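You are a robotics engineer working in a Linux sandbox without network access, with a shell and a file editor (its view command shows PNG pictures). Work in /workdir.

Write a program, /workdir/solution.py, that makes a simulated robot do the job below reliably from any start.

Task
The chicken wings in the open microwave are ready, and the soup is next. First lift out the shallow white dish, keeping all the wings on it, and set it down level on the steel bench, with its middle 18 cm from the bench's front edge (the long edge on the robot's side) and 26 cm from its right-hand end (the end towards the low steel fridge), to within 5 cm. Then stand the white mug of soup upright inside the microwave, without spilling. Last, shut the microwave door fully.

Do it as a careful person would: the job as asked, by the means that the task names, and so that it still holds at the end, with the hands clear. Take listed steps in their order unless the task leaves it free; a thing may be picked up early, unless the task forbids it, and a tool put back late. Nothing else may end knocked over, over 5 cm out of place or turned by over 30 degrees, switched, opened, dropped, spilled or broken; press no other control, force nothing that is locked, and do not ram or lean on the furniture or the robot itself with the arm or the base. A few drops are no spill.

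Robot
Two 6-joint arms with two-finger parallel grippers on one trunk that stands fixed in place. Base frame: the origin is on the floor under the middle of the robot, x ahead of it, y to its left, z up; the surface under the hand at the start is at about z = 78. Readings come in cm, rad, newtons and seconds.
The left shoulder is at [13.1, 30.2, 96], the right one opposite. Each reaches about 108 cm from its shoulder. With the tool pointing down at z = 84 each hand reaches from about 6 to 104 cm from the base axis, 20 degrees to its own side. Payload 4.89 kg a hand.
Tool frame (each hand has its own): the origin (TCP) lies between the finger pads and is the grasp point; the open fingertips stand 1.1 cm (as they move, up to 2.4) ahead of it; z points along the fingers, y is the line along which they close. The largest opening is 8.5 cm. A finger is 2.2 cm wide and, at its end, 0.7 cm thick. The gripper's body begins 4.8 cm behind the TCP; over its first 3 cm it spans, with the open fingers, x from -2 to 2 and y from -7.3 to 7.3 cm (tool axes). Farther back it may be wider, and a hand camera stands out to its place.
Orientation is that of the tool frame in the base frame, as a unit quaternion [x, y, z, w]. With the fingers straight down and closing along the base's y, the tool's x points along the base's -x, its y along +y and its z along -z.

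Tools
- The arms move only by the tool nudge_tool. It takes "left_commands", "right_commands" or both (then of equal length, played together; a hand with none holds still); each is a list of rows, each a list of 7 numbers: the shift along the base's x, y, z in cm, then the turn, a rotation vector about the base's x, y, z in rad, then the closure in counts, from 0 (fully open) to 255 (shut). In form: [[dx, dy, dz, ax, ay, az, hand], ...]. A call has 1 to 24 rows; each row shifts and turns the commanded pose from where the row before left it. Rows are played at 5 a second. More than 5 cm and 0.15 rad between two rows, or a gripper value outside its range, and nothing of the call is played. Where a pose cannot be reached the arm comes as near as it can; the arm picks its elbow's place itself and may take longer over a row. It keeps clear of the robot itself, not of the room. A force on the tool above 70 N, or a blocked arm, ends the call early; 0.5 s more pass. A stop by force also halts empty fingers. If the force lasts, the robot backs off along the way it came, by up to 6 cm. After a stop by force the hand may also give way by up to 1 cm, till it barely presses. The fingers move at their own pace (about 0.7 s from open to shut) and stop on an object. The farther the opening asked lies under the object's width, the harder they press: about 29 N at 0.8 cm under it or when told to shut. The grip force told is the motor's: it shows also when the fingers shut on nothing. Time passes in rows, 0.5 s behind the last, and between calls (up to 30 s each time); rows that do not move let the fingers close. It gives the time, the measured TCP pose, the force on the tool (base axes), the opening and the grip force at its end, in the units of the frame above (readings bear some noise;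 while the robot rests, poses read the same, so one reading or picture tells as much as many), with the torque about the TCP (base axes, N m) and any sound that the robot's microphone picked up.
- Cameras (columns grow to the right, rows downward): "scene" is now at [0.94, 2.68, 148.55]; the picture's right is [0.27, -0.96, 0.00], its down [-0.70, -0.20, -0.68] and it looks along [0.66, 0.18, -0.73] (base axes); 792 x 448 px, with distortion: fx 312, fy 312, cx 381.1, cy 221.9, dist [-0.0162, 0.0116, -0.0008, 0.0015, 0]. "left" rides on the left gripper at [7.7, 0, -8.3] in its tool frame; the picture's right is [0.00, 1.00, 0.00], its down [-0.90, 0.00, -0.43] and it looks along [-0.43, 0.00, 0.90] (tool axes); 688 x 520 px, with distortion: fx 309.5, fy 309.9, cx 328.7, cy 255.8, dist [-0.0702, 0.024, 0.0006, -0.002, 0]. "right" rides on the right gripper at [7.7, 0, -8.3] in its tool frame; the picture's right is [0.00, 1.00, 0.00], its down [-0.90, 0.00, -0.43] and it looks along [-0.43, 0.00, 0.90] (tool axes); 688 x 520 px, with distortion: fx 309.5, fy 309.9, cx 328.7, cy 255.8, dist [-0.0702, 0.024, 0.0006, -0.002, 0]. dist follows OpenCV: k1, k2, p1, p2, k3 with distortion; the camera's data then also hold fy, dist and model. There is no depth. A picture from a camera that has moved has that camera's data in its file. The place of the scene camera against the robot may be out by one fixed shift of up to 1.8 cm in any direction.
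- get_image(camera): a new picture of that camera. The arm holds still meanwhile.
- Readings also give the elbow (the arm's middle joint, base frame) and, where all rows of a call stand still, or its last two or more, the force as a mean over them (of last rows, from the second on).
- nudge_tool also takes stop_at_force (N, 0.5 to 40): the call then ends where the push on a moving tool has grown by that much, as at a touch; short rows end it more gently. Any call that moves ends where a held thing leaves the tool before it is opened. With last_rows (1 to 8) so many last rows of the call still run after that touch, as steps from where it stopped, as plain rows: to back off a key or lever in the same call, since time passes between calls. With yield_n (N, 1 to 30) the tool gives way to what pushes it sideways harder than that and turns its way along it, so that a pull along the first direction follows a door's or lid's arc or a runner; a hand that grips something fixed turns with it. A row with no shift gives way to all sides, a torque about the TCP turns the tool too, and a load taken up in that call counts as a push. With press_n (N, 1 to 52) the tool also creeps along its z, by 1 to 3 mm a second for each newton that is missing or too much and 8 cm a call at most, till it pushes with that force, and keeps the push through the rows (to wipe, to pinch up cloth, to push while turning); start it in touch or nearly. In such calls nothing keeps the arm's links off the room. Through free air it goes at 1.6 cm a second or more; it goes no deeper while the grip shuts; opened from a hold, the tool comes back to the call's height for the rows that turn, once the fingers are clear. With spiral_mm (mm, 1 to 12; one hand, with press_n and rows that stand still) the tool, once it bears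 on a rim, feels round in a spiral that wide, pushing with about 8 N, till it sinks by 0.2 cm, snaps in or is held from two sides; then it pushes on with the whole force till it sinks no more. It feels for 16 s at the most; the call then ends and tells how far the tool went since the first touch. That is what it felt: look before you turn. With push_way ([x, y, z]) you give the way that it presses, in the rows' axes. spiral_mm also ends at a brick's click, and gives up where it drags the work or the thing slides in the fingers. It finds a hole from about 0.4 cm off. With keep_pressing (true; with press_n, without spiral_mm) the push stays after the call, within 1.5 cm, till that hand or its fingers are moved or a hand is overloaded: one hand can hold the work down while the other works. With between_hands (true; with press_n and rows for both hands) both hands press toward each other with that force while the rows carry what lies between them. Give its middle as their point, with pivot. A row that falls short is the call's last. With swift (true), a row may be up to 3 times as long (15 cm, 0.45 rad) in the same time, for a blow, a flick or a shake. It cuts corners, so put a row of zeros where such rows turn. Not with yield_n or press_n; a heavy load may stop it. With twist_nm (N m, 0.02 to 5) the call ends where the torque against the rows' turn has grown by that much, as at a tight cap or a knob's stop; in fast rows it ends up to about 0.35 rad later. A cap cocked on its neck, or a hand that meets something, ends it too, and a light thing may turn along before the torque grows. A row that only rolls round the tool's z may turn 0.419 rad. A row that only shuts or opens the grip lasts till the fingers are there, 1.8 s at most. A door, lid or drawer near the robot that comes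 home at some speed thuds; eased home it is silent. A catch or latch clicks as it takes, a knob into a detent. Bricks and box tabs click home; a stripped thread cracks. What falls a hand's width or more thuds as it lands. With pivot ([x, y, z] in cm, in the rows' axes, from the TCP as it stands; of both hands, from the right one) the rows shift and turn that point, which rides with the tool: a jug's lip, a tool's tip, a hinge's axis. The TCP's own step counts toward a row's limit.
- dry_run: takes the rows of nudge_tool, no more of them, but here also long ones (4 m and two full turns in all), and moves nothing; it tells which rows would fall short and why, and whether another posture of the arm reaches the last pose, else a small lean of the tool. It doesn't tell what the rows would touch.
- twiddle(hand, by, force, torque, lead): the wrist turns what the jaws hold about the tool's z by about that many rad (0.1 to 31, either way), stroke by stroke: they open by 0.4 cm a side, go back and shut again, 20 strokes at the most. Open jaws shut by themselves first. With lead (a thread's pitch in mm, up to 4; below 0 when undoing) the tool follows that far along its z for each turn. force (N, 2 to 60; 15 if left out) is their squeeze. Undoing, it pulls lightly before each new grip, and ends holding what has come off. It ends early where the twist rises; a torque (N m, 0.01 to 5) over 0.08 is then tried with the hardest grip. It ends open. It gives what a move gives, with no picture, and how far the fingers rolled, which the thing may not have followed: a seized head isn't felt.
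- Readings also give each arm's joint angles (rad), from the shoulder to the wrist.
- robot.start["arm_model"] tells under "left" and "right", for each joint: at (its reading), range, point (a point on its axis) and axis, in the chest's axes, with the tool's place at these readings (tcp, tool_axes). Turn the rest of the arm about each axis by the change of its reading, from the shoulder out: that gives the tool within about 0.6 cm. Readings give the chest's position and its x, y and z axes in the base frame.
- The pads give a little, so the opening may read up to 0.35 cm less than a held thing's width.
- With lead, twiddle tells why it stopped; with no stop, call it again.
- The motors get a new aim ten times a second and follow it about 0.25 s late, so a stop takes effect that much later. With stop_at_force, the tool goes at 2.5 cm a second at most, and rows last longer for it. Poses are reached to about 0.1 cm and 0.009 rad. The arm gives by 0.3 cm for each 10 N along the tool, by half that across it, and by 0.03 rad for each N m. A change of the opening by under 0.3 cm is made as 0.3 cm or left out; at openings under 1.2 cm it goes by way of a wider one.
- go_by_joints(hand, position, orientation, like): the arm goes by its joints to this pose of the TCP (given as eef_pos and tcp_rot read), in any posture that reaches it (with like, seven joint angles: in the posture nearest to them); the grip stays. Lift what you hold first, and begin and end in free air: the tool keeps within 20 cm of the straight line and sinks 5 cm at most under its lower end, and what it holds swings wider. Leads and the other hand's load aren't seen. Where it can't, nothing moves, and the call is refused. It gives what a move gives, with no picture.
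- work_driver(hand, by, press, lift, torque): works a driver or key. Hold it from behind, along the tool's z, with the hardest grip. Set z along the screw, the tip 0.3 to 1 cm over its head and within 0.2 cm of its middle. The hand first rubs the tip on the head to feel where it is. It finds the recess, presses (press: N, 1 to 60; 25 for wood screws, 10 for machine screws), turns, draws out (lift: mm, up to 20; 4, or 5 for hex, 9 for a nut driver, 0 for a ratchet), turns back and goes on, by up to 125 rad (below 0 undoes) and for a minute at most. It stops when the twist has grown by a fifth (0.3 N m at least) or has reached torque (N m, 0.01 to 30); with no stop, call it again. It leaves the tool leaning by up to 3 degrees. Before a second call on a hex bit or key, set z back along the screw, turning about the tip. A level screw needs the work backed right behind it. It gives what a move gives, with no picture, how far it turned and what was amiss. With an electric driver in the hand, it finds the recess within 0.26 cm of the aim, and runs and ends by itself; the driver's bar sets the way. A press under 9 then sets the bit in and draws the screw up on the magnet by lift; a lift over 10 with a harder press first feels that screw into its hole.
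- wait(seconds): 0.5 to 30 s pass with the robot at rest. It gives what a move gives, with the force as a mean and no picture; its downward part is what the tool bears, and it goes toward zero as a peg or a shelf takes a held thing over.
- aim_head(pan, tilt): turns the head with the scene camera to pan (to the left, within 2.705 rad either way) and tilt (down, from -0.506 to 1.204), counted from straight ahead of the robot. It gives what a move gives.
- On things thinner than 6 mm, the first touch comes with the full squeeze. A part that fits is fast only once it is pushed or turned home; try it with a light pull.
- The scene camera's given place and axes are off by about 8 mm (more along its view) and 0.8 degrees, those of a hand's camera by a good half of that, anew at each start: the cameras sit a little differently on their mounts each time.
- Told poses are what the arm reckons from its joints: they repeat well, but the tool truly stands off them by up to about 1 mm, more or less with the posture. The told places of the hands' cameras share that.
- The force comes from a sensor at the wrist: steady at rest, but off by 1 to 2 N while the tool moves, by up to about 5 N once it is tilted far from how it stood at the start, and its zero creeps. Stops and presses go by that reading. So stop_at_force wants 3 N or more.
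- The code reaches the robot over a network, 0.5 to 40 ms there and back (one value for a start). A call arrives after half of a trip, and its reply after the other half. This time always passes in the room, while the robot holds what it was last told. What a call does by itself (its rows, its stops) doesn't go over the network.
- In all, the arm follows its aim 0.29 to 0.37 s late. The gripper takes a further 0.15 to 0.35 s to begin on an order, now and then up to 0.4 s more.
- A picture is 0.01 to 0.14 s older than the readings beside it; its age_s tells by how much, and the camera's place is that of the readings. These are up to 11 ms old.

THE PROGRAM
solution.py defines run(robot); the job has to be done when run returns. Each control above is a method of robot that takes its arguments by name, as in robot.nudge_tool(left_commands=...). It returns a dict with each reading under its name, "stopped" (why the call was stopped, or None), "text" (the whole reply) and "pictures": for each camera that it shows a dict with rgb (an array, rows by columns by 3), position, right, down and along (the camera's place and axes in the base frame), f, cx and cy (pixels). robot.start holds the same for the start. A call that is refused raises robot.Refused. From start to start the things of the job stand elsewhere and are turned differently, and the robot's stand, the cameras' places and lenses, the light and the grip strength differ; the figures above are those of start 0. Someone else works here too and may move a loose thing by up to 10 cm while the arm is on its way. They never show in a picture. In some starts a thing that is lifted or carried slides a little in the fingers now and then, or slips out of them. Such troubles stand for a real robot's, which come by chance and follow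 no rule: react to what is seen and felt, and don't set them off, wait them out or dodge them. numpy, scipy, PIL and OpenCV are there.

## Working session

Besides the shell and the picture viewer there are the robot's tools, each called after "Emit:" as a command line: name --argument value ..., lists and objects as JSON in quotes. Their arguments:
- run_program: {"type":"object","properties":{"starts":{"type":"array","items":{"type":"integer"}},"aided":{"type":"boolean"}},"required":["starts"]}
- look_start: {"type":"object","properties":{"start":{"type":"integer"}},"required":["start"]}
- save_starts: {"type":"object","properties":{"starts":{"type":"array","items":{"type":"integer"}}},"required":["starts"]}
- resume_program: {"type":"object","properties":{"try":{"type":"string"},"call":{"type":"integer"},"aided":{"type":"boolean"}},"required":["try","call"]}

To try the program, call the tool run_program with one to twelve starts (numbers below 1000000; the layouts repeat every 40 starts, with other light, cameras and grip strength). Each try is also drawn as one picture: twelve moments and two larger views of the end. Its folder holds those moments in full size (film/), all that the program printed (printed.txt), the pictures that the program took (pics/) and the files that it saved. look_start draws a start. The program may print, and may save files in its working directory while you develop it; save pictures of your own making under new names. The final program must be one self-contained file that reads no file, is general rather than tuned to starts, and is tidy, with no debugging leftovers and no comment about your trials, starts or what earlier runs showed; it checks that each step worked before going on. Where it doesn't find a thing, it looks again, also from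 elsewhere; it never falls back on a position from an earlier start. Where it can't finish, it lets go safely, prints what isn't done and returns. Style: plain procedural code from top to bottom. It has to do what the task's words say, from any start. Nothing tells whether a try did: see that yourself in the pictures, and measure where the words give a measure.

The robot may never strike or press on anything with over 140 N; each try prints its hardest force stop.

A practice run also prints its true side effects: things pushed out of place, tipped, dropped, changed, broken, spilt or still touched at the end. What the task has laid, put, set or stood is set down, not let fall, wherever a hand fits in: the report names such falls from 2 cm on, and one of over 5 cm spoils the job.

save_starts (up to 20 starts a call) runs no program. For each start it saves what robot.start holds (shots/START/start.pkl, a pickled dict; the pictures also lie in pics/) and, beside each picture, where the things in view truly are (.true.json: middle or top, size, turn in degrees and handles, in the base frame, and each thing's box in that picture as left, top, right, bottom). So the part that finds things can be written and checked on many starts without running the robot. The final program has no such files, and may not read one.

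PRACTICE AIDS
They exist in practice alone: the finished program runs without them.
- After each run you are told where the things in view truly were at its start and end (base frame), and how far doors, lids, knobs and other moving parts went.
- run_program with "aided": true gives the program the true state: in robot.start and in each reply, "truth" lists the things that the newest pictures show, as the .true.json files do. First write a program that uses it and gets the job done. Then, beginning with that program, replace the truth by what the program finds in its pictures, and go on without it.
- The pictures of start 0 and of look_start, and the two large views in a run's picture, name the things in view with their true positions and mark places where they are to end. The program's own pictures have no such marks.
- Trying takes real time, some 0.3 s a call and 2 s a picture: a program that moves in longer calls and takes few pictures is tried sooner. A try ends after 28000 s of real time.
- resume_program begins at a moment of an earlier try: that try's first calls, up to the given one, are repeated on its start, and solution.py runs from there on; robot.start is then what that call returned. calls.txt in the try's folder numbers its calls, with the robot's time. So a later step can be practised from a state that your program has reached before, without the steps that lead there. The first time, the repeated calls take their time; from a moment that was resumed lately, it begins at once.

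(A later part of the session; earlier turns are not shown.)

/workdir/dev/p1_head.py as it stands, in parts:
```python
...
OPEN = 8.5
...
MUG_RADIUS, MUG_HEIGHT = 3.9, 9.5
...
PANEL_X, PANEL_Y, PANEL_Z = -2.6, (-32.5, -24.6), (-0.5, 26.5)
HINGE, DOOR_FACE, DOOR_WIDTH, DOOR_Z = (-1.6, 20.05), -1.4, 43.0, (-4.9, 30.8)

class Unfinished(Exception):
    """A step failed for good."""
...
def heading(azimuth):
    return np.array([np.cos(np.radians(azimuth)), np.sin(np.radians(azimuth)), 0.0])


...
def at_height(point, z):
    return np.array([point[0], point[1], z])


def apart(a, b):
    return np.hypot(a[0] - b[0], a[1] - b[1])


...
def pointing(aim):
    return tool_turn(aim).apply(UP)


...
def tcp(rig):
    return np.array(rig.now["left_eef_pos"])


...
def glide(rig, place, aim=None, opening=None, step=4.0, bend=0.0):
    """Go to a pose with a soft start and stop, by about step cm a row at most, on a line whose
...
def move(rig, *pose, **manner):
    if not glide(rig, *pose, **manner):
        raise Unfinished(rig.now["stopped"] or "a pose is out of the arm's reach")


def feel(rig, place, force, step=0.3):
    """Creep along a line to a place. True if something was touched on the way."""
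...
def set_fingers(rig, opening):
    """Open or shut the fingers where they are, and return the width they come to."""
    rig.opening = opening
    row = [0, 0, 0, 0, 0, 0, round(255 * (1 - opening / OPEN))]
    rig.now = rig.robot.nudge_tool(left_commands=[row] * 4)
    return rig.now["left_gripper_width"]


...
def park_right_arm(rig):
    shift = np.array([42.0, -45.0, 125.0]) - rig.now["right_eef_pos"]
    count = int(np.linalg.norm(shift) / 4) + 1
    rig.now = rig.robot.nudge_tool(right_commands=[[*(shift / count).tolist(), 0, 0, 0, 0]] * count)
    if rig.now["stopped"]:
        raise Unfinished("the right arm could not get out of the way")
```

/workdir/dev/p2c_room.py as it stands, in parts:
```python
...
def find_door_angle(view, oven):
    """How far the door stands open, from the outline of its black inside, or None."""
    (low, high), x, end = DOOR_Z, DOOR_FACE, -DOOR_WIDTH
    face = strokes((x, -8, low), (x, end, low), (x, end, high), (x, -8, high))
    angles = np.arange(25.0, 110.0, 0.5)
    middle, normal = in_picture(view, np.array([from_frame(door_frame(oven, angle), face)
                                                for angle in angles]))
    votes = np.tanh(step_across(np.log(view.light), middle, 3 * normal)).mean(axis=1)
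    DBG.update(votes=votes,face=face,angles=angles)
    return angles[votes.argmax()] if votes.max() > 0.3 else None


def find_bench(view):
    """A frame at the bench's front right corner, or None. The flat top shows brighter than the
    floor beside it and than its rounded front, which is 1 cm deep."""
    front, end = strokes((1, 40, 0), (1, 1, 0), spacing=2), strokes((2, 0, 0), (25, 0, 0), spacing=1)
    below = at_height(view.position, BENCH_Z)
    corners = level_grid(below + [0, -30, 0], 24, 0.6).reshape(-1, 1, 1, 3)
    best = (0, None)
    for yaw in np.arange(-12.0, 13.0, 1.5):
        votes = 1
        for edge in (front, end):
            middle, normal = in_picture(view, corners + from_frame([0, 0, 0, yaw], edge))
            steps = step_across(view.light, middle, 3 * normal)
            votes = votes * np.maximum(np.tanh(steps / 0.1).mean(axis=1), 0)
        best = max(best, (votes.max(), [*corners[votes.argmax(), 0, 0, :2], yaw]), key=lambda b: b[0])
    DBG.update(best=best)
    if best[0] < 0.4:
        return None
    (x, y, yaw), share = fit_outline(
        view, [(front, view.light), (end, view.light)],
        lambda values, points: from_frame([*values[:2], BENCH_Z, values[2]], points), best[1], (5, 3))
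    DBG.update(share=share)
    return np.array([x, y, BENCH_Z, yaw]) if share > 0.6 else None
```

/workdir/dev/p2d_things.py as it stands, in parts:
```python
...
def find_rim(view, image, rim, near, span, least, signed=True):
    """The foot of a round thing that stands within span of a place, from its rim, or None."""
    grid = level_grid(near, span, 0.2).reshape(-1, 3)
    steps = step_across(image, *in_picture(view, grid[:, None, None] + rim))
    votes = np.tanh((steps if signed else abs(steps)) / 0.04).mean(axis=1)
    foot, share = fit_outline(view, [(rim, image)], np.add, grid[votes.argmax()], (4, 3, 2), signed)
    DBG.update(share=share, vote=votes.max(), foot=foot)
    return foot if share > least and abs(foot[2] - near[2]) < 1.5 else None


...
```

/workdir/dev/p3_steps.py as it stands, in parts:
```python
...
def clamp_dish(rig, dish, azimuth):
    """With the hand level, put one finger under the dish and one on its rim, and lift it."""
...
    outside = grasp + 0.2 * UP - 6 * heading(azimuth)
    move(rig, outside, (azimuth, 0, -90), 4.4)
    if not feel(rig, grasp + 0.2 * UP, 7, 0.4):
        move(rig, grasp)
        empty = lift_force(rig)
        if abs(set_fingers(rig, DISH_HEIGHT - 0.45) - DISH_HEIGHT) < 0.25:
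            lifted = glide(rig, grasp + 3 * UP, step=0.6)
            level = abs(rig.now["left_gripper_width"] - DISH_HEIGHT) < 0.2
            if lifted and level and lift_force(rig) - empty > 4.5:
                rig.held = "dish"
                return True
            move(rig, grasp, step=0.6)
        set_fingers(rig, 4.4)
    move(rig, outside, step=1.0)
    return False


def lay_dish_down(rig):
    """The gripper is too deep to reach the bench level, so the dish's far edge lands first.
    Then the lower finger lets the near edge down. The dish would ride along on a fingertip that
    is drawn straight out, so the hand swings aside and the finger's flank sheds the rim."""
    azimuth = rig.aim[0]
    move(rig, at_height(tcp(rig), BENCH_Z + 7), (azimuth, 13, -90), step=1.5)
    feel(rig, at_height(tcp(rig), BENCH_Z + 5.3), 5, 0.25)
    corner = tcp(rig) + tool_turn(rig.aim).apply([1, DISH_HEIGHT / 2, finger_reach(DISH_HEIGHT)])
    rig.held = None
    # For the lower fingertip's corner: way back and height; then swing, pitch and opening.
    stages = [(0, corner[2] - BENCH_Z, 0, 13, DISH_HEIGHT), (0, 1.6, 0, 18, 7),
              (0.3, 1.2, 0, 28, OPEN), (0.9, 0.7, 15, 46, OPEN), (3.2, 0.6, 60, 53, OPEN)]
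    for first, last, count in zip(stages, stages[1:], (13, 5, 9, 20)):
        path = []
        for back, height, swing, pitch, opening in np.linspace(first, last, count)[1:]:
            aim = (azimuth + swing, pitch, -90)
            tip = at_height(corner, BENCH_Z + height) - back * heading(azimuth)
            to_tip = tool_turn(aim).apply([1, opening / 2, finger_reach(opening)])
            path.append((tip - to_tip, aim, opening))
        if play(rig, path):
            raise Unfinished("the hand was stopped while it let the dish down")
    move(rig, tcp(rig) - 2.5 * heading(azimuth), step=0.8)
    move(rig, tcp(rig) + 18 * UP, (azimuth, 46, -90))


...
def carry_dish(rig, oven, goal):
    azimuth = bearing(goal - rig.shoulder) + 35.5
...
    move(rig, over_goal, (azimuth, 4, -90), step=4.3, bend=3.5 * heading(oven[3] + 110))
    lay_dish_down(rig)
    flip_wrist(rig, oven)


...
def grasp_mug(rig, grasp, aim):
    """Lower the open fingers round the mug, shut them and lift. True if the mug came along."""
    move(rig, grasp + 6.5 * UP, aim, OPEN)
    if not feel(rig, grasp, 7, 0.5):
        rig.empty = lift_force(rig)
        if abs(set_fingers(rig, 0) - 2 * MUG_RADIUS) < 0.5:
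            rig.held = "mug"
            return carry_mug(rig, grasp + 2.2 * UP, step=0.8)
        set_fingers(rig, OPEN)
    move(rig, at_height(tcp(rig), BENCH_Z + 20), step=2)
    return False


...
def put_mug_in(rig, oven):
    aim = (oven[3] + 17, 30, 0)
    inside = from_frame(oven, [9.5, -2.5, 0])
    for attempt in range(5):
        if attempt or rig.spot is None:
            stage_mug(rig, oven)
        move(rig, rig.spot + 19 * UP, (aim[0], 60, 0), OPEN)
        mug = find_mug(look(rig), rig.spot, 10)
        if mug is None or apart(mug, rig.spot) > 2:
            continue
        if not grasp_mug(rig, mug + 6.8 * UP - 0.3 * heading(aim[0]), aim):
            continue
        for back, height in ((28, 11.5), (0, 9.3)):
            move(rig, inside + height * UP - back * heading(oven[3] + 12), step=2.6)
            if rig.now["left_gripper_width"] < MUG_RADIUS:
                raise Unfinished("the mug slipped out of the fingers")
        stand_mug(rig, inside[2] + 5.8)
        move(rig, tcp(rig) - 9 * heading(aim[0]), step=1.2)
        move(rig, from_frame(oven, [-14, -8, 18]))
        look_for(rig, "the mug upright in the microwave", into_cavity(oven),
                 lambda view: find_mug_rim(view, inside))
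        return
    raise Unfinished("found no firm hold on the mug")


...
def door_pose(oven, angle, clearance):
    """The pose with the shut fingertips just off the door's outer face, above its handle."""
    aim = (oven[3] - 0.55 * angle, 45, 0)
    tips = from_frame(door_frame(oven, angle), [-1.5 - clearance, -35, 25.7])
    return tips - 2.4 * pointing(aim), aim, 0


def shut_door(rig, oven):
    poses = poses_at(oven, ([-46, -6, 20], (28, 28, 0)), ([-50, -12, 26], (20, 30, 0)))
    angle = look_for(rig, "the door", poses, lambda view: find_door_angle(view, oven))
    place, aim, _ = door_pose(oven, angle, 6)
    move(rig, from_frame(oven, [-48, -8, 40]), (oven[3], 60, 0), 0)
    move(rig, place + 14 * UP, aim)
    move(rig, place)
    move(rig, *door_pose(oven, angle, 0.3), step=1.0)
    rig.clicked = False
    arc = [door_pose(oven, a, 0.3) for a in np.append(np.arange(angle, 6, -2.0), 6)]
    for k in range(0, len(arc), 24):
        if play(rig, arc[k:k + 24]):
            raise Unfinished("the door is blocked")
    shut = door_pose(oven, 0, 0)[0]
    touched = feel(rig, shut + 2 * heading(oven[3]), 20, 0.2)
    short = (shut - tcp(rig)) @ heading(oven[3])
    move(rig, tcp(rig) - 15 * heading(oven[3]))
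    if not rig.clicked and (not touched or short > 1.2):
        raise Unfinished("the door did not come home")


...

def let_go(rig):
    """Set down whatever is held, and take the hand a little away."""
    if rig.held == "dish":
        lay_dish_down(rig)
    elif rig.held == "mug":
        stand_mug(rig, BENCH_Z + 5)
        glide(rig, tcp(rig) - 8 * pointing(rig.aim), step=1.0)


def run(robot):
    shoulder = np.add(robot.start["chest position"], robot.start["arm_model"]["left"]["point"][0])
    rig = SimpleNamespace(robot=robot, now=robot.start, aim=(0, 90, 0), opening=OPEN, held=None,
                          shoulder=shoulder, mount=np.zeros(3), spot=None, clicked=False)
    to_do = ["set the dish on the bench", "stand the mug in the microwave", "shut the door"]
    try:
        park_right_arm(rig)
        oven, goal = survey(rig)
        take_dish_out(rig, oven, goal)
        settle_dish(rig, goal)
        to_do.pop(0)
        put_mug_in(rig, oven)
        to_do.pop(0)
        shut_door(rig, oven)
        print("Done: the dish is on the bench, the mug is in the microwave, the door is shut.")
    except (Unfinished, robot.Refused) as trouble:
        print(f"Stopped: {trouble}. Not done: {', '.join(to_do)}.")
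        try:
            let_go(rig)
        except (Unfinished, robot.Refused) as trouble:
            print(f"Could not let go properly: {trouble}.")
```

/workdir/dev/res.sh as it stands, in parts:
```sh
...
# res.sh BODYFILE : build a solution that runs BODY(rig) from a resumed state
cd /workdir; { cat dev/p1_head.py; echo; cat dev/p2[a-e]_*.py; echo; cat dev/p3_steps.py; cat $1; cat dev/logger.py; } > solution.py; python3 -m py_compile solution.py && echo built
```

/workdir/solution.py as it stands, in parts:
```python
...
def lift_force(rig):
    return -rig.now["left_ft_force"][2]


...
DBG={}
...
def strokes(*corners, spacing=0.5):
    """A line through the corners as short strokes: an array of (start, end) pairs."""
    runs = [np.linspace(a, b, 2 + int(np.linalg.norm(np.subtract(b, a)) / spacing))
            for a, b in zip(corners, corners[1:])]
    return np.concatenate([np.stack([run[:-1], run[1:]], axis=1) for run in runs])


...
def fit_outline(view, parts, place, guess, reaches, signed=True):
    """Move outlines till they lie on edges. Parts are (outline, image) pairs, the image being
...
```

```bash
cd /workdir; python3 - <<'E'
def sub(f,*pairs):
    s=open(f).read()
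    for a,b in pairs:
        assert a in s,(f,a); s=s.replace(a,b)
    open(f,'w').write(s)
sub('dev/p1_head.py',("HINGE, DOOR_FACE, DOOR_WIDTH, DOOR_Z = (-1.6, 20.05), -1.4, 43.0, (-4.9, 30.8)","HINGE, DOOR_FACE, DOOR_WIDTH, DOOR_Z = (-1.6, 20.05), -1.5, 43.0, (-4.9, 30.3)"),
("    rig.now = rig.robot.nudge_tool(right_commands=[[*(shift / count).tolist(), 0, 0, 0, 0]] * count)\n",
 "    row = [*(shift / count).tolist(), 0, 0, 0, 0]\n    rig.now = rig.robot.nudge_tool(right_commands=[row] * count)\n"))
sub('dev/p2c_room.py',("""    (low, high), x, end = DOOR_Z, DOOR_FACE, -DOOR_WIDTH
    face = strokes((x, -8, low), (x, end, low), (x, end, high), (x, -8, high))
""","""    (low, high), end = DOOR_Z, -DOOR_WIDTH
    face = strokes((0, -8, low), (0, end, low), (0, end, high), (0, -8, high))
"""),("middle, 3 * normal)).mean(axis=1)\n    DBG.update(votes","middle, 5 * normal)).mean(axis=1)\n    DBG.update(votes"),("votes.max() > 0.3 else","votes.max() > 0.45 else"),
("""    front, end = strokes((1, 40, 0), (1, 1, 0), spacing=2), strokes((2, 0, 0), (25, 0, 0), spacing=1)
""","""    front = strokes((1, 40, 0), (1, 1, 0), spacing=2)
    end = strokes((2, 0, 0), (25, 0, 0), spacing=1)
"""),
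("""    best = (0, None)
""","""    best, guess = 0.4, None
"""),
("""        best = max(best, (votes.max(), [*corners[votes.argmax(), 0, 0, :2], yaw]), key=lambda b: b[0])
    DBG.update(best=best)
    if best[0] < 0.4:
""","""        if votes.max() > best:
            best, guess = votes.max(), [*corners[votes.argmax(), 0, 0, :2], yaw]
    DBG.update(best=[best])
    if guess is None:
"""),
("""values[2]], points), best[1], (5, 3))""","""values[2]], points),
        guess, (5, 3))"""))
sub('dev/p2d_things.py',("""    foot, share = fit_outline(view, [(rim, image)], np.add, grid[votes.argmax()], (4, 3, 2), signed)
""","""    guess = grid[votes.argmax()]
    foot, share = fit_outline(view, [(rim, image)], np.add, guess, (4, 3, 2), signed)
"""))
sub('dev/p3_steps.py',
('rig.held = "dish"','rig.taken_at = grasp, rig.aim'),
('rig.held = "mug"','rig.taken_at = grasp, aim'),
('rig.held = None','rig.taken_at = None'),
("""    move(rig, over_goal, (azimuth, 4, -90), step=4.3, bend=3.5 * heading(oven[3] + 110))
""","""    glide(rig, over_goal, (azimuth, 4, -90), step=4.3, bend=3.5 * heading(oven[3] + 110))
    if rig.now["left_finger_force"] < 5:
        rig.taken_at = None
        raise Unfinished("the dish slipped out of the fingers")
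    if apart(tcp(rig), over_goal) > 4:
        raise Unfinished("the dish could not be brought over its place")
"""),
("""            if rig.now["left_gripper_width"] < MUG_RADIUS:
                raise""","""            if rig.now["left_gripper_width"] < MUG_RADIUS:
                rig.taken_at = None
                raise"""),
("[-1.5 - clearance, -35, 25.7]","[DOOR_FACE - clearance, -35, 25.7]"),
("""    touched = feel(rig, shut + 2 * heading(oven[3]), 20, 0.2)
    short = (shut - tcp(rig)) @ heading(oven[3])
    move(rig, tcp(rig) - 15 * heading(oven[3]))
    if not rig.clicked and (not touched or short > 1.2):
""","""    for force in (20, 30):
        touched = feel(rig, shut + 2 * heading(oven[3]), force, 0.2)
        home = rig.clicked or (touched and (shut - tcp(rig)) @ heading(oven[3]) < 1.2)
        if home:
            break
    move(rig, tcp(rig) - 15 * heading(oven[3]))
    if not home:
"""),
("""    rig = SimpleNamespace(robot=robot, now=robot.start, aim=(0, 90, 0), opening=OPEN, held=None,
                          shoulder=shoulder, mount=np.zeros(3), spot=None, clicked=False)
""","""    rig = SimpleNamespace(
        robot=robot, shoulder=shoulder,
        now=robot.start,                # the latest readings
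        aim=(0, 90, 0), opening=OPEN,   # what the hand was last told
        mount=np.zeros(3),              # the hand camera's shift from its nominal place
        taken_at=None,                  # the pose at which the thing in the hand was taken
        empty=0.0,                      # the lifting force read with an empty hand
        spot=None,                      # where the mug waits before the microwave
        clicked=False)                  # whether a latch was heard
"""))
s=open('dev/p3_steps.py').read()
a=s.index('def let_go'); b=s.index('def run(')
s=s[:a]+'''def let_go(rig):
    """Put back whatever is held where it was taken, and draw the hand away."""
    if rig.taken_at is not None:
        place, aim = rig.taken_at
        height = max(tcp(rig)[2], place[2] + 2.2)
        move(rig, at_height(tcp(rig), height), step=2)
        move(rig, at_height(place, height), aim, step=2)
        feel(rig, place, 7)
        set_fingers(rig, OPEN)
    glide(rig, tcp(rig) - 8 * pointing(rig.aim), step=1.0)


'''+s[b:]
open('dev/p3_steps.py','w').write(s)
E
cat > dev/final.sh <<'E'
#!/bin/bash
cd /workdir; { cat dev/p1_head.py; echo; echo; cat dev/p2[a-e]_*.py; echo; echo; cat dev/p3_steps.py; } | grep -v DBG | python3 -c "
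import sys,re
s=re.sub(r'\n{4,}','\n\n\n',sys.stdin.read()).rstrip()+'\n'; open('solution.py','w').write(s)"; python3 -m py_compile solution.py && echo built final; awk 'length>100{print FILENAME": "FNR": "length}' solution.py; python3 -m pyflakes solution.py 2>&1 | head
E
chmod +x dev/final.sh; dev/final.sh; wc -l solution.py; grep -h "move/carry_dish" runs/0[12]*/log.txt | sed -E 's/.* w ([0-9.]*) gf ([0-9.]*).*/\1 \2/' | sort | uniq -c | sort -k3 -n | head -8
```

```text
built final
python3.13: No module named pyflakes
817 solution.py
      1 2.67 15.2
      1 2.67 15.8
      1 2.52 15.9
      1 2.66 16.5
      1 2.52 17.1
      1 2.68 17.1
      1 2.51 17.3
      1 2.67 17.5
```

```bash
cd /workdir; python3 - <<'E'
def sub(f,*pairs):
    s=open(f).read()
    for a,b in pairs:
        assert a in s,(f,a); s=s.replace(a,b)
    open(f,'w').write(s)
sub('dev/p3_steps.py',
("        empty = lift_force(rig)\n        if abs(set_fingers(rig, DISH_H","        rig.empty = lift_force(rig)\n        if abs(set_fingers(rig, DISH_H"),
("lift_force(rig) - empty > 4.5","lift_force(rig) - rig.empty > 4.5"),
('if rig.now["left_finger_force"] < 5:','if lift_force(rig) - rig.empty < 2:'))
E
dev/final.sh; sed -n '/the dish$/,$p' solution.py | sed -n '1,140p'
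```

```text
built final
python3.13: No module named pyflakes
# ------------------------------------------------------------------ the dish

def drag_dish_out(rig, oven, dish, gap):
    """Pinch the dish's wall and slide it till it overhangs the microwave's floor, with the gap
    between the wings towards the hand. Returns the floor's height as felt, or None."""
    clear_of_door = np.clip(16 + 2 * into_frame(oven, dish)[1], 12, 28)
    aim = (oven[3] + clear_of_door, DISH_WALL_SLOPE, 90)
    pinch = 0.9 * UP - 10.05 * heading(aim[0]) - 2.4 * pointing(aim)
    move(rig, dish + pinch - 5 * pointing(aim), aim, 1.7)
    if find_dish_rim(look(rig), dish, 0.4, lamp_lit=True) is None:
        return None
    touched = feel(rig, dish + pinch + 1.5 * pointing(aim), 7)
    floor = tcp(rig)[2] - 2.85
    pinched = touched and abs(floor - dish[2]) < 1.2 and 0.15 < set_fingers(rig, 0) < 0.9
    if pinched:
        aim = (oven[3] + np.clip(clear_of_door + oven[3] + 15 - gap, 7, 37), *aim[1:])
        front = at_height(from_frame(oven, [5.2, -2.5, 0]), floor)
        move(rig, front - 10.9 * heading(aim[0]) + 3.05 * UP, aim, step=0.8)
    set_fingers(rig, 1.7)
    move(rig, tcp(rig) - 5 * pointing(aim))
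    return floor if pinched else None


def clamp_dish(rig, dish, azimuth):
    """With the hand level, put one finger under the dish and one on its rim, and lift it."""
    grasp = dish + DISH_HEIGHT / 2 * UP - 9.3 * heading(azimuth)
    outside = grasp + 0.2 * UP - 6 * heading(azimuth)
    move(rig, outside, (azimuth, 0, -90), 4.4)
    if not feel(rig, grasp + 0.2 * UP, 7, 0.4):
        move(rig, grasp)
        rig.empty = lift_force(rig)
        if abs(set_fingers(rig, DISH_HEIGHT - 0.45) - DISH_HEIGHT) < 0.25:
            lifted = glide(rig, grasp + 3 * UP, step=0.6)
            level = abs(rig.now["left_gripper_width"] - DISH_HEIGHT) < 0.2
            if lifted and level and lift_force(rig) - rig.empty > 4.5:
                rig.taken_at = grasp, rig.aim
                return True
            move(rig, grasp, step=0.6)
        set_fingers(rig, 4.4)
    move(rig, outside, step=1.0)
    return False


def lay_dish_down(rig):
    """The gripper is too deep to reach the bench level, so the dish's far edge lands first.
    Then the lower finger lets the near edge down. The dish would ride along on a fingertip that
    is drawn straight out, so the hand swings aside and the finger's flank sheds the rim."""
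    azimuth = rig.aim[0]
    move(rig, at_height(tcp(rig), BENCH_Z + 7), (azimuth, 13, -90), step=1.5)
    feel(rig, at_height(tcp(rig), BENCH_Z + 5.3), 5, 0.25)
    corner = tcp(rig) + tool_turn(rig.aim).apply([1, DISH_HEIGHT / 2, finger_reach(DISH_HEIGHT)])
    rig.taken_at = None
    # For the lower fingertip's corner: way back and height; then swing, pitch and opening.
    stages = [(0, corner[2] - BENCH_Z, 0, 13, DISH_HEIGHT), (0, 1.6, 0, 18, 7),
              (0.3, 1.2, 0, 28, OPEN), (0.9, 0.7, 15, 46, OPEN), (3.2, 0.6, 60, 53, OPEN)]
    for first, last, count in zip(stages, stages[1:], (13, 5, 9, 20)):
        path = []
        for back, height, swing, pitch, opening in np.linspace(first, last, count)[1:]:
            aim = (azimuth + swing, pitch, -90)
            tip = at_height(corner, BENCH_Z + height) - back * heading(azimuth)
            to_tip = tool_turn(aim).apply([1, opening / 2, finger_reach(opening)])
            path.append((tip - to_tip, aim, opening))
        if play(rig, path):
            raise Unfinished("the hand was stopped while it let the dish down")
    move(rig, tcp(rig) - 2.5 * heading(azimuth), step=0.8)
    move(rig, tcp(rig) + 18 * UP, (azimuth, 46, -90))


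def take_dish_out(rig, oven, goal):
    floor = None
    for _ in range(8):
        dish, gap = look_at_dish_in_oven(rig, oven)
        if floor is None or not 3 < into_frame(oven, dish)[0] < 6.2:
            floor = drag_dish_out(rig, oven, dish, gap)
            if floor and rig.spot is None and apart(look_for_mug(rig, oven), goal) < 22:
                stage_mug(rig, oven)
            continue
        dish = at_height(dish, floor)
        azimuth = np.clip(gap, oven[3] + 12, oven[3] + 22)
        flip_wrist(rig, oven)
        move(rig, from_frame(oven, [-30, -14, 15]), (oven[3] + 10, 0, -90))
        move(rig, dish + 14 * UP - 23 * heading(azimuth), (azimuth, 0, -90), OPEN)
        still_there = find_dish_rim(look(rig), dish, 0.8, lamp_lit=False) is not None
        if still_there and clamp_dish(rig, dish, azimuth):
            carry_dish(rig, oven, goal)
            return
        move(rig, from_frame(oven, [-30, -14, 15]), (oven[3] + 10, 0, -90))
        flip_wrist(rig, oven)
    raise Unfinished("found no firm hold on the dish")


def carry_dish(rig, oven, goal):
    azimuth = bearing(goal - rig.shoulder) + 35.5
    over_goal = at_height(goal, tcp(rig)[2]) - 8.8 * heading(azimuth)
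    glide(rig, over_goal, (azimuth, 4, -90), step=4.3, bend=3.5 * heading(oven[3] + 110))
    if lift_force(rig) - rig.empty < 2:
        rig.taken_at = None
        raise Unfinished("the dish slipped out of the fingers")
    if apart(tcp(rig), over_goal) > 4:
        raise Unfinished("the dish could not be brought over its place")
    lay_dish_down(rig)
    flip_wrist(rig, oven)


def settle_dish(rig, goal):
    """Look at the dish on the bench, and push it to its place if it stands off."""
    above = poses_at([*goal, 0], ([2, 0, 30], (0, 90, 0)), ([8, 8, 36], (0, 90, 0)))
    for _ in range(3):
        dish = look_for(rig, "the dish on the bench", above,
                        lambda view: find_dish(view, goal, lamp_lit=False))
        if apart(dish, goal) < 3:
            return
        way = bearing(goal - dish)
        start = dish - (DISH_RADIUS + 3) * heading(way) + 3.4 * UP
        move(rig, start + 12 * UP, (wrap(2 * way + 180) / 2, 90, 0), 0)
        if not feel(rig, start, 7, 0.5):
            feel(rig, goal - (DISH_RADIUS + 0.7) * heading(way) + 3.4 * UP, 12)
        move(rig, tcp(rig) - heading(way) + 12 * UP)
    raise Unfinished("the dish is not at its place")


# ------------------------------------------------------------------ the mug

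def mug_hangs(rig):
    """The fingers are on the mug and bear its weight."""
    return (abs(rig.now["left_gripper_width"] - 2 * MUG_RADIUS) < 0.5
            and lift_force(rig) - rig.empty > 2.5)


def grasp_mug(rig, grasp, aim):
    """Lower the open fingers round the mug, shut them and lift. True if the mug came along."""
    move(rig, grasp + 6.5 * UP, aim, OPEN)
    if not feel(rig, grasp, 7, 0.5):
        rig.empty = lift_force(rig)
        if abs(set_fingers(rig, 0) - 2 * MUG_RADIUS) < 0.5:
            rig.taken_at = grasp, aim
            return carry_mug(rig, grasp + 2.2 * UP, step=0.8)
        set_fingers(rig, OPEN)
    move(rig, at_height(tcp(rig), BENCH_Z + 20), step=2)
    return False
```

Emit:
run_program --starts '[200,201,202,203,204,205]'

```text
start 200: the program ran to its end; ended at 398 s after 139 calls; force stops 0; side effects: none; picture: runs/027_start200/film.png
truly, at the start (base frame, cm): wing dish middle [111.3, 36.4, 96.7], turned -90.0 degrees; prep bench top [59.5, 48.0, 78.0], turned -90.0 degrees; mug middle [39.5, 30.9, 82.7], turned 42.0 degrees; microwave door middle [75.4, 57.3, 108.2], turned to 85.0 degrees (shut 0.0, open 105.0)
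truly, at the end (base frame, cm): wing dish middle [103.9, 36.5, 96.7], turned -69.0 degrees; prep bench top [59.5, 48.0, 78.0], turned -90.0 degrees; mug middle [73.8, 29.5, 82.7], turned 16.0 degrees; microwave top [118.9, 38.8, 95.3], turned -90.0 degrees; microwave door middle [75.4, 57.3, 108.2], turned to 85.0 degrees (shut 0.0, open 105.0); dial middle [64.0, -10.0, 82.8], turned to 0.0 degrees (shut 0.0, open 355.0); kitchen timer middle [64.0, -10.0, 79.7], turned -110.0 degrees; kitchen scale tare button middle [72.9, -11.0, 79.9], slid to -0.0 (shut 0.0, open 0.2)
truly, parts that move: microwave door turns from 0 (shut) to 105 (open) degrees: 85 at the start, 85 to 85 on the way, 85 at the end; defrost key slides from 0 (shut) to 2 (open) mm: -0 at the start, -0 to -0 on the way, -0 at the end; half power key slides from 0 (shut) to 2 (open) mm: -0 at the start, -0 to -0 on the way, -0 at the end; medium power key slides from 0 (shut) to 2 (open) mm: -0 at the start, -0 to -0 on the way, -0 at the end; full power key slides from 0 (shut) to 2 (open) mm: -0 at the start, -0 to -0 on the way, -0 at the end; number one key slides from 0 (shut) to 2 (open) mm: -0 at the start, -0 to -0 on the way, -0 at the end; time key slides from 0 (shut) to 2 (open) mm: -0 at the start, -0 to -0 on the way, -0 at the end; number three key slides from 0 (shut) to 2 (open) mm: -0 at the start, -0 to -0 on the way, -0 at the end
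Stopped: found no firm hold on the dish. Not done: set the dish on the bench, stand the mug in the microwave, shut the door.

start 201: the program ran to its end; ended at 240 s after 94 calls; force stops 0; side effects: none; picture: runs/027_start201/film.png
truly, at the start (base frame, cm): wing dish middle [111.3, 31.4, 96.7], turned -90.0 degrees; prep bench top [59.5, 43.0, 78.0], turned -90.0 degrees; mug middle [40.4, 30.7, 82.7], turned 124.0 degrees; microwave door middle [75.4, 52.3, 108.2], turned to 85.0 degrees (shut 0.0, open 105.0)
truly, at the end (base frame, cm): wing dish middle [42.5, 4.5, 79.4], turned -89.0 degrees; prep bench top [59.5, 43.0, 78.0], turned -90.0 degrees; mug middle [110.2, 31.9, 100.1], turned 16.0 degrees; microwave door middle [96.9, 32.3, 108.2], turned to 0.0 degrees (shut 0.0, open 105.0); defrost key middle [96.0, 7.8, 114.8], slid to -0.0 (shut 0.0, open 0.2); half power key middle [96.0, 7.8, 112.8], slid to -0.0 (shut 0.0, open 0.2); number one key middle [96.0, 5.5, 114.1], slid to -0.0 (shut 0.0, open 0.2); medium power key middle [96.0, 7.8, 110.7], slid to -0.0 (shut 0.0, open 0.2); full power key middle [96.0, 7.8, 108.7], slid to -0.0 (shut 0.0, open 0.2); number two key middle [96.0, 3.3, 114.1], slid to -0.0 (shut 0.0, open 0.2); number three key middle [96.0, 5.5, 110.6], slid to -0.0 (shut 0.0, open 0.2); number four key middle [96.0, 3.3, 110.6], slid to -0.0 (shut 0.0, open 0.2); time key middle [96.0, 7.8, 105.9], slid to -0.0 (shut 0.0, open 0.2); number five key middle [96.0, 5.5, 107.1], slid to -0.0 (shut 0.0, open 0.2); number six key middle [96.0, 3.3, 107.1], slid to -0.0 (shut 0.0, open 0.2); stop key middle [96.0, 7.8, 103.1], slid to -0.0 (shut 0.0, open 0.2)
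truly, parts that move: microwave door turns from 0 (shut) to 105 (open) degrees: 85 at the start, -0 to 85 on the way, 0 at the end; defrost key slides from 0 (shut) to 2 (open) mm: -0 at the start, -0 to -0 on the way, -0 at the end; half power key slides from 0 (shut) to 2 (open) mm: -0 at the start, -0 to -0 on the way, -0 at the end; medium power key slides from 0 (shut) to 2 (open) mm: -0 at the start, -0 to -0 on the way, -0 at the end; full power key slides from 0 (shut) to 2 (open) mm: -0 at the start, -0 to -0 on the way, -0 at the end; number one key slides from 0 (shut) to 2 (open) mm: -0 at the start, -0 to -0 on the way, -0 at the end; time key slides from 0 (shut) to 2 (open) mm: -0 at the start, -0 to -0 on the way, -0 at the end; number three key slides from 0 (shut) to 2 (open) mm: -0 at the start, -0 to -0 on the way, -0 at the end
Done: the dish is on the bench, the mug is in the microwave, the door is shut.

start 202: the program ran to its end; ended at 287 s after 117 calls; force stops 0; side effects: none; picture: runs/027_start202/film.png
truly, at the start (base frame, cm): wing dish middle [111.3, 31.4, 96.7], turned -90.0 degrees; prep bench top [59.5, 43.0, 78.0], turned -90.0 degrees; mug middle [45.4, 24.9, 82.7], turned -152.0 degrees; microwave door middle [75.4, 52.3, 108.2], turned to 85.0 degrees (shut 0.0, open 105.0)
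truly, at the end (base frame, cm): wing dish middle [43.6, 4.5, 79.4], turned -88.0 degrees; prep bench top [59.5, 43.0, 78.0], turned -90.0 degrees; mug middle [110.2, 31.7, 100.1], turned 17.0 degrees; microwave door middle [96.9, 32.3, 108.2], turned to 0.0 degrees (shut 0.0, open 105.0); defrost key middle [96.0, 7.8, 114.8], slid to -0.0 (shut 0.0, open 0.2); half power key middle [96.0, 7.8, 112.8], slid to -0.0 (shut 0.0, open 0.2); number one key middle [96.0, 5.5, 114.1], slid to -0.0 (shut 0.0, open 0.2); medium power key middle [96.0, 7.8, 110.7], slid to -0.0 (shut 0.0, open 0.2); number two key middle [96.0, 3.3, 114.1], slid to -0.0 (shut 0.0, open 0.2); full power key middle [96.0, 7.8, 108.7], slid to -0.0 (shut 0.0, open 0.2); number three key middle [96.0, 5.5, 110.6], slid to -0.0 (shut 0.0, open 0.2); number four key middle [96.0, 3.3, 110.6], slid to -0.0 (shut 0.0, open 0.2); time key middle [96.0, 7.8, 105.9], slid to -0.0 (shut 0.0, open 0.2); number five key middle [96.0, 5.5, 107.1], slid to -0.0 (shut 0.0, open 0.2); number six key middle [96.0, 3.3, 107.1], slid to -0.0 (shut 0.0, open 0.2); stop key middle [96.0, 7.8, 103.1], slid to -0.0 (shut 0.0, open 0.2)
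truly, parts that move: microwave door turns from 0 (shut) to 105 (open) degrees: 85 at the start, -0 to 85 on the way, 0 at the end; defrost key slides from 0 (shut) to 2 (open) mm: -0 at the start, -0 to -0 on the way, -0 at the end; half power key slides from 0 (shut) to 2 (open) mm: -0 at the start, -0 to -0 on the way, -0 at the end; medium power key slides from 0 (shut) to 2 (open) mm: -0 at the start, -0 to -0 on the way, -0 at the end; full power key slides from 0 (shut) to 2 (open) mm: -0 at the start, -0 to -0 on the way, -0 at the end; number one key slides from 0 (shut) to 2 (open) mm: -0 at the start, -0 to -0 on the way, -0 at the end; time key slides from 0 (shut) to 2 (open) mm: -0 at the start, -0 to -0 on the way, -0 at the end; number three key slides from 0 (shut) to 2 (open) mm: -0 at the start, -0 to -0 on the way, -0 at the end
Done: the dish is on the bench, the mug is in the microwave, the door is shut.

start 203: the program ran to its end; ended at 237 s after 96 calls; force stops 0; side effects: none; picture: runs/027_start203/film.png
truly, at the start (base frame, cm): wing dish middle [111.3, 51.4, 96.7], turned -90.0 degrees; prep bench top [59.5, 63.0, 78.0], turned -90.0 degrees; mug middle [27.3, 71.4, 82.7], turned 91.0 degrees; microwave door middle [75.4, 72.3, 108.2], turned to 85.0 degrees (shut 0.0, open 105.0)
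truly, at the end (base frame, cm): wing dish middle [43.1, 25.4, 79.4], turned -66.0 degrees; prep bench top [59.5, 63.0, 78.0], turned -90.0 degrees; mug middle [110.1, 52.4, 100.1], turned 15.0 degrees; microwave door middle [96.9, 52.3, 108.2], turned to 0.0 degrees (shut 0.0, open 105.0); defrost key middle [96.0, 27.8, 114.8], slid to -0.0 (shut 0.0, open 0.2); half power key middle [96.0, 27.8, 112.8], slid to -0.0 (shut 0.0, open 0.2); number one key middle [96.0, 25.5, 114.1], slid to -0.0 (shut 0.0, open 0.2); medium power key middle [96.0, 27.8, 110.7], slid to -0.0 (shut 0.0, open 0.2); full power key middle [96.0, 27.8, 108.7], slid to -0.0 (shut 0.0, open 0.2); number two key middle [96.0, 23.3, 114.1], slid to -0.0 (shut 0.0, open 0.2); number three key middle [96.0, 25.5, 110.6], slid to -0.0 (shut 0.0, open 0.2); number four key middle [96.0, 23.3, 110.6], slid to -0.0 (shut 0.0, open 0.2); time key middle [96.0, 27.8, 105.9], slid to -0.0 (shut 0.0, open 0.2); number five key middle [96.0, 25.5, 107.1], slid to -0.0 (shut 0.0, open 0.2); number six key middle [96.0, 23.3, 107.1], slid to -0.0 (shut 0.0, open 0.2); stop key middle [96.0, 27.8, 103.1], slid to -0.0 (shut 0.0, open 0.2)
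truly, parts that move: microwave door turns from 0 (shut) to 105 (open) degrees: 85 at the start, -0 to 85 on the way, 0 at the end; dial turns from 0 (shut) to 355 (open) degrees: 0 at the start, 0 to 0 on the way, 0 at the end; defrost key slides from 0 (shut) to 2 (open) mm: -0 at the start, -0 to -0 on the way, -0 at the end; half power key slides from 0 (shut) to 2 (open) mm: -0 at the start, -0 to -0 on the way, -0 at the end; medium power key slides from 0 (shut) to 2 (open) mm: -0 at the start, -0 to -0 on the way, -0 at the end; number three key slides from 0 (shut) to 2 (open) mm: -0 at the start, -0 to -0 on the way, -0 at the end; full power key slides from 0 (shut) to 2 (open) mm: -0 at the start, -0 to -0 on the way, -0 at the end; number five key slides from 0 (shut) to 2 (open) mm: -0 at the start, -0 to -0 on the way, -0 at the end
Done: the dish is on the bench, the mug is in the microwave, the door is shut.

start 204: the program ran to its end; ended at 387 s after 169 calls; force stops 0; side effects: none; picture: runs/027_start204/film.png
truly, at the start (base frame, cm): wing dish middle [111.3, 41.4, 96.7], turned -90.0 degrees; prep bench top [59.5, 53.0, 78.0], turned -90.0 degrees; mug middle [46.3, 48.1, 82.7], turned 82.0 degrees; microwave door middle [75.4, 62.3, 108.2], turned to 85.0 degrees (shut 0.0, open 105.0); dial middle [64.0, -5.0, 82.8], turned to 0.0 degrees (shut 0.0, open 355.0)
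truly, at the end (base frame, cm): wing dish middle [43.6, 14.7, 79.4], turned -78.0 degrees; prep bench top [59.5, 53.0, 78.0], turned -90.0 degrees; mug middle [110.2, 41.9, 100.1], turned 17.0 degrees; microwave door middle [96.9, 42.3, 108.2], turned to 0.0 degrees (shut 0.0, open 105.0); defrost key middle [96.0, 17.8, 114.8], slid to -0.0 (shut 0.0, open 0.2); half power key middle [96.0, 17.8, 112.8], slid to -0.0 (shut 0.0, open 0.2); number one key middle [96.0, 15.5, 114.1], slid to -0.0 (shut 0.0, open 0.2); medium power key middle [96.0, 17.8, 110.7], slid to -0.0 (shut 0.0, open 0.2); full power key middle [96.0, 17.8, 108.7], slid to -0.0 (shut 0.0, open 0.2); number two key middle [96.0, 13.3, 114.1], slid to -0.0 (shut 0.0, open 0.2); number three key middle [96.0, 15.5, 110.6], slid to -0.0 (shut 0.0, open 0.2); number four key middle [96.0, 13.3, 110.6], slid to -0.0 (shut 0.0, open 0.2); time key middle [96.0, 17.8, 105.9], slid to -0.0 (shut 0.0, open 0.2); number five key middle [96.0, 15.5, 107.1], slid to -0.0 (shut 0.0, open 0.2); number six key middle [96.0, 13.3, 107.1], slid to -0.0 (shut 0.0, open 0.2); stop key middle [96.0, 17.8, 103.1], slid to -0.0 (shut 0.0, open 0.2)
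truly, parts that move: microwave door turns from 0 (shut) to 105 (open) degrees: 85 at the start, -0 to 85 on the way, 0 at the end; dial turns from 0 (shut) to 355 (open) degrees: 0 at the start, 0 to 0 on the way, 0 at the end; defrost key slides from 0 (shut) to 2 (open) mm: -0 at the start, -0 to -0 on the way, -0 at the end; half power key slides from 0 (shut) to 2 (open) mm: -0 at the start, -0 to -0 on the way, -0 at the end; medium power key slides from 0 (shut) to 2 (open) mm: -0 at the start, -0 to -0 on the way, -0 at the end; full power key slides from 0 (shut) to 2 (open) mm: -0 at the start, -0 to -0 on the way, -0 at the end; time key slides from 0 (shut) to 2 (open) mm: -0 at the start, -0 to -0 on the way, -0 at the end; stop key slides from 0 (shut) to 2 (open) mm: -0 at the start, -0 to -0 on the way, -0 at the end
Done: the dish is on the bench, the mug is in the microwave, the door is shut.

start 205: the program ran to its end; ended at 238 s after 93 calls; force stops 0; side effects: none; picture: runs/027_start205/film.png
truly, at the start (base frame, cm): wing dish middle [111.2, 31.4, 96.7], turned -90.0 degrees; prep bench top [59.5, 43.0, 78.0], turned -90.0 degrees; mug middle [30.8, 24.5, 82.7], turned 27.0 degrees; microwave door middle [75.4, 52.3, 108.2], turned to 85.0 degrees (shut 0.0, open 105.0)
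truly, at the end (base frame, cm): wing dish middle [43.7, 5.3, 79.4], turned -87.0 degrees; prep bench top [59.5, 43.0, 78.0], turned -90.0 degrees; mug middle [110.1, 32.2, 100.1], turned 17.0 degrees; microwave door middle [96.9, 32.4, 108.2], turned to 0.0 degrees (shut 0.0, open 105.0); defrost key middle [96.0, 7.8, 114.8], slid to -0.0 (shut 0.0, open 0.2); half power key middle [96.0, 7.8, 112.8], slid to -0.0 (shut 0.0, open 0.2); number one key middle [96.0, 5.5, 114.1], slid to -0.0 (shut 0.0, open 0.2); medium power key middle [96.0, 7.8, 110.7], slid to -0.0 (shut 0.0, open 0.2); full power key middle [96.0, 7.8, 108.7], slid to -0.0 (shut 0.0, open 0.2); number two key middle [96.0, 3.3, 114.1], slid to -0.0 (shut 0.0, open 0.2); number three key middle [96.0, 5.5, 110.6], slid to -0.0 (shut 0.0, open 0.2); number four key middle [96.0, 3.3, 110.6], slid to -0.0 (shut 0.0, open 0.2); time key middle [96.0, 7.8, 105.9], slid to -0.0 (shut 0.0, open 0.2); number five key middle [96.0, 5.5, 107.1], slid to -0.0 (shut 0.0, open 0.2); number six key middle [96.0, 3.3, 107.1], slid to -0.0 (shut 0.0, open 0.2); stop key middle [96.0, 7.8, 103.1], slid to -0.0 (shut 0.0, open 0.2)
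truly, parts that move: microwave door turns from 0 (shut) to 105 (open) degrees: 85 at the start, -0 to 85 on the way, 0 at the end; defrost key slides from 0 (shut) to 2 (open) mm: -0 at the start, -0 to -0 on the way, -0 at the end; half power key slides from 0 (shut) to 2 (open) mm: -0 at the start, -0 to -0 on the way, -0 at the end; medium power key slides from 0 (shut) to 2 (open) mm: -0 at the start, -0 to -0 on the way, -0 at the end; full power key slides from 0 (shut) to 2 (open) mm: -0 at the start, -0 to -0 on the way, -0 at the end; number one key slides from 0 (shut) to 2 (open) mm: -0 at the start, -0 to -0 on the way, -0 at the end; time key slides from 0 (shut) to 2 (open) mm: -0 at the start, -0 to -0 on the way, -0 at the end; number three key slides from 0 (shut) to 2 (open) mm: -0 at the start, -0 to -0 on the way, -0 at the end
Done: the dish is on the bench, the mug is in the microwave, the door is shut.
```

```bash
cd /workdir; ls runs | tail -20; ls runs/027_start200; cat runs/027_start200/printed.txt; head -150 runs/027_start200/calls.txt
```

```text
019_start112
019_start91
020_start100
021_start100
022_start100
023_start100
024_start100
024_start102
024_start104
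024_start113
024_start114
024_start115
025_start102
026_start102
027_start200
027_start201
027_start202
027_start203
027_start204
027_start205
calls.txt
film
film.png
pics
printed.txt
solution.py
Stopped: found no firm hold on the dish. Not done: set the dish on the bench, stand the mug in the microwave, shut the door.
1 3.3 s nudge_tool
2 7.0 s nudge_tool
3 7.0 s get_image
4 8.5 s nudge_tool
5 8.5 s get_image
6 9.7 s nudge_tool
7 9.7 s get_image
8 13.8 s nudge_tool
9 13.8 s get_image
10 20.6 s nudge_tool
11 20.6 s get_image
12 22.7 s nudge_tool
13 22.7 s get_image
14 27.2 s nudge_tool
15 29.3 s nudge_tool
16 32.6 s nudge_tool
17 34.9 s nudge_tool
18 36.1 s nudge_tool
19 39.4 s nudge_tool
20 42.7 s nudge_tool
21 42.7 s get_image
22 45.5 s nudge_tool
23 45.5 s get_image
24 48.2 s nudge_tool
25 48.2 s get_image
26 52.4 s nudge_tool
27 52.4 s get_image
28 55.8 s nudge_tool
29 59.1 s nudge_tool
30 59.1 s get_image
31 60.2 s nudge_tool
32 63.5 s nudge_tool
33 65.6 s nudge_tool
34 67.3 s nudge_tool
35 69.2 s nudge_tool
36 71.5 s nudge_tool
37 73.7 s nudge_tool
38 76.0 s nudge_tool
39 78.6 s nudge_tool
40 80.5 s nudge_tool
41 83.3 s nudge_tool
42 88.6 s nudge_tool
43 88.6 s get_image
44 93.4 s nudge_tool
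45 98.1 s nudge_tool
46 100.0 s go_by_joints
47 104.7 s nudge_tool
48 109.3 s nudge_tool
49 111.2 s nudge_tool
50 111.2 s get_image
51 113.2 s nudge_tool
52 117.8 s nudge_tool
53 122.5 s nudge_tool
54 124.4 s go_by_joints
55 129.1 s nudge_tool
56 133.8 s nudge_tool
57 133.8 s get_image
58 138.6 s nudge_tool
59 143.2 s nudge_tool
60 145.1 s go_by_joints
61 149.8 s nudge_tool
62 154.4 s nudge_tool
63 156.3 s nudge_tool
64 156.3 s get_image
65 158.3 s nudge_tool
66 162.9 s nudge_tool
67 167.6 s nudge_tool
68 169.5 s go_by_joints
69 174.2 s nudge_tool
70 178.9 s nudge_tool
71 178.9 s get_image
72 183.7 s nudge_tool
73 188.4 s nudge_tool
74 190.2 s go_by_joints
75 194.9 s nudge_tool
76 199.6 s nudge_tool
77 201.4 s nudge_tool
78 201.5 s get_image
79 203.4 s nudge_tool
80 208.1 s nudge_tool
81 212.8 s nudge_tool
82 214.6 s go_by_joints
83 219.3 s nudge_tool
84 224.0 s nudge_tool
85 224.0 s get_image
86 228.8 s nudge_tool
87 233.5 s nudge_tool
88 235.3 s go_by_joints
89 240.0 s nudge_tool
90 244.7 s nudge_tool
91 246.6 s nudge_tool
92 246.6 s get_image
93 248.5 s nudge_tool
94 253.2 s nudge_tool
95 257.9 s nudge_tool
96 259.8 s go_by_joints
97 264.4 s nudge_tool
98 269.1 s nudge_tool
99 269.1 s get_image
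100 273.9 s nudge_tool
101 278.6 s nudge_tool
102 280.4 s go_by_joints
103 285.1 s nudge_tool
104 289.8 s nudge_tool
105 291.7 s nudge_tool
106 291.7 s get_image
107 293.8 s nudge_tool
108 298.5 s nudge_tool
109 303.1 s nudge_tool
110 305.0 s go_by_joints
111 309.7 s nudge_tool
112 314.4 s nudge_tool
113 314.4 s get_image
114 319.2 s nudge_tool
115 323.8 s nudge_tool
116 325.7 s go_by_joints
117 330.4 s nudge_tool
118 335.1 s nudge_tool
119 336.9 s nudge_tool
120 336.9 s get_image
121 338.9 s nudge_tool
122 343.6 s nudge_tool
123 348.2 s nudge_tool
124 350.1 s go_by_joints
125 354.8 s nudge_tool
126 359.5 s nudge_tool
127 359.5 s get_image
128 364.3 s nudge_tool
129 369.0 s nudge_tool
130 370.8 s go_by_joints
131 375.5 s nudge_tool
132 380.2 s nudge_tool
133 382.1 s nudge_tool
134 382.1 s get_image
135 384.0 s nudge_tool
136 388.7 s nudge_tool
137 393.4 s nudge_tool
138 395.2 s go_by_joints
139 398.3 s nudge_tool
```

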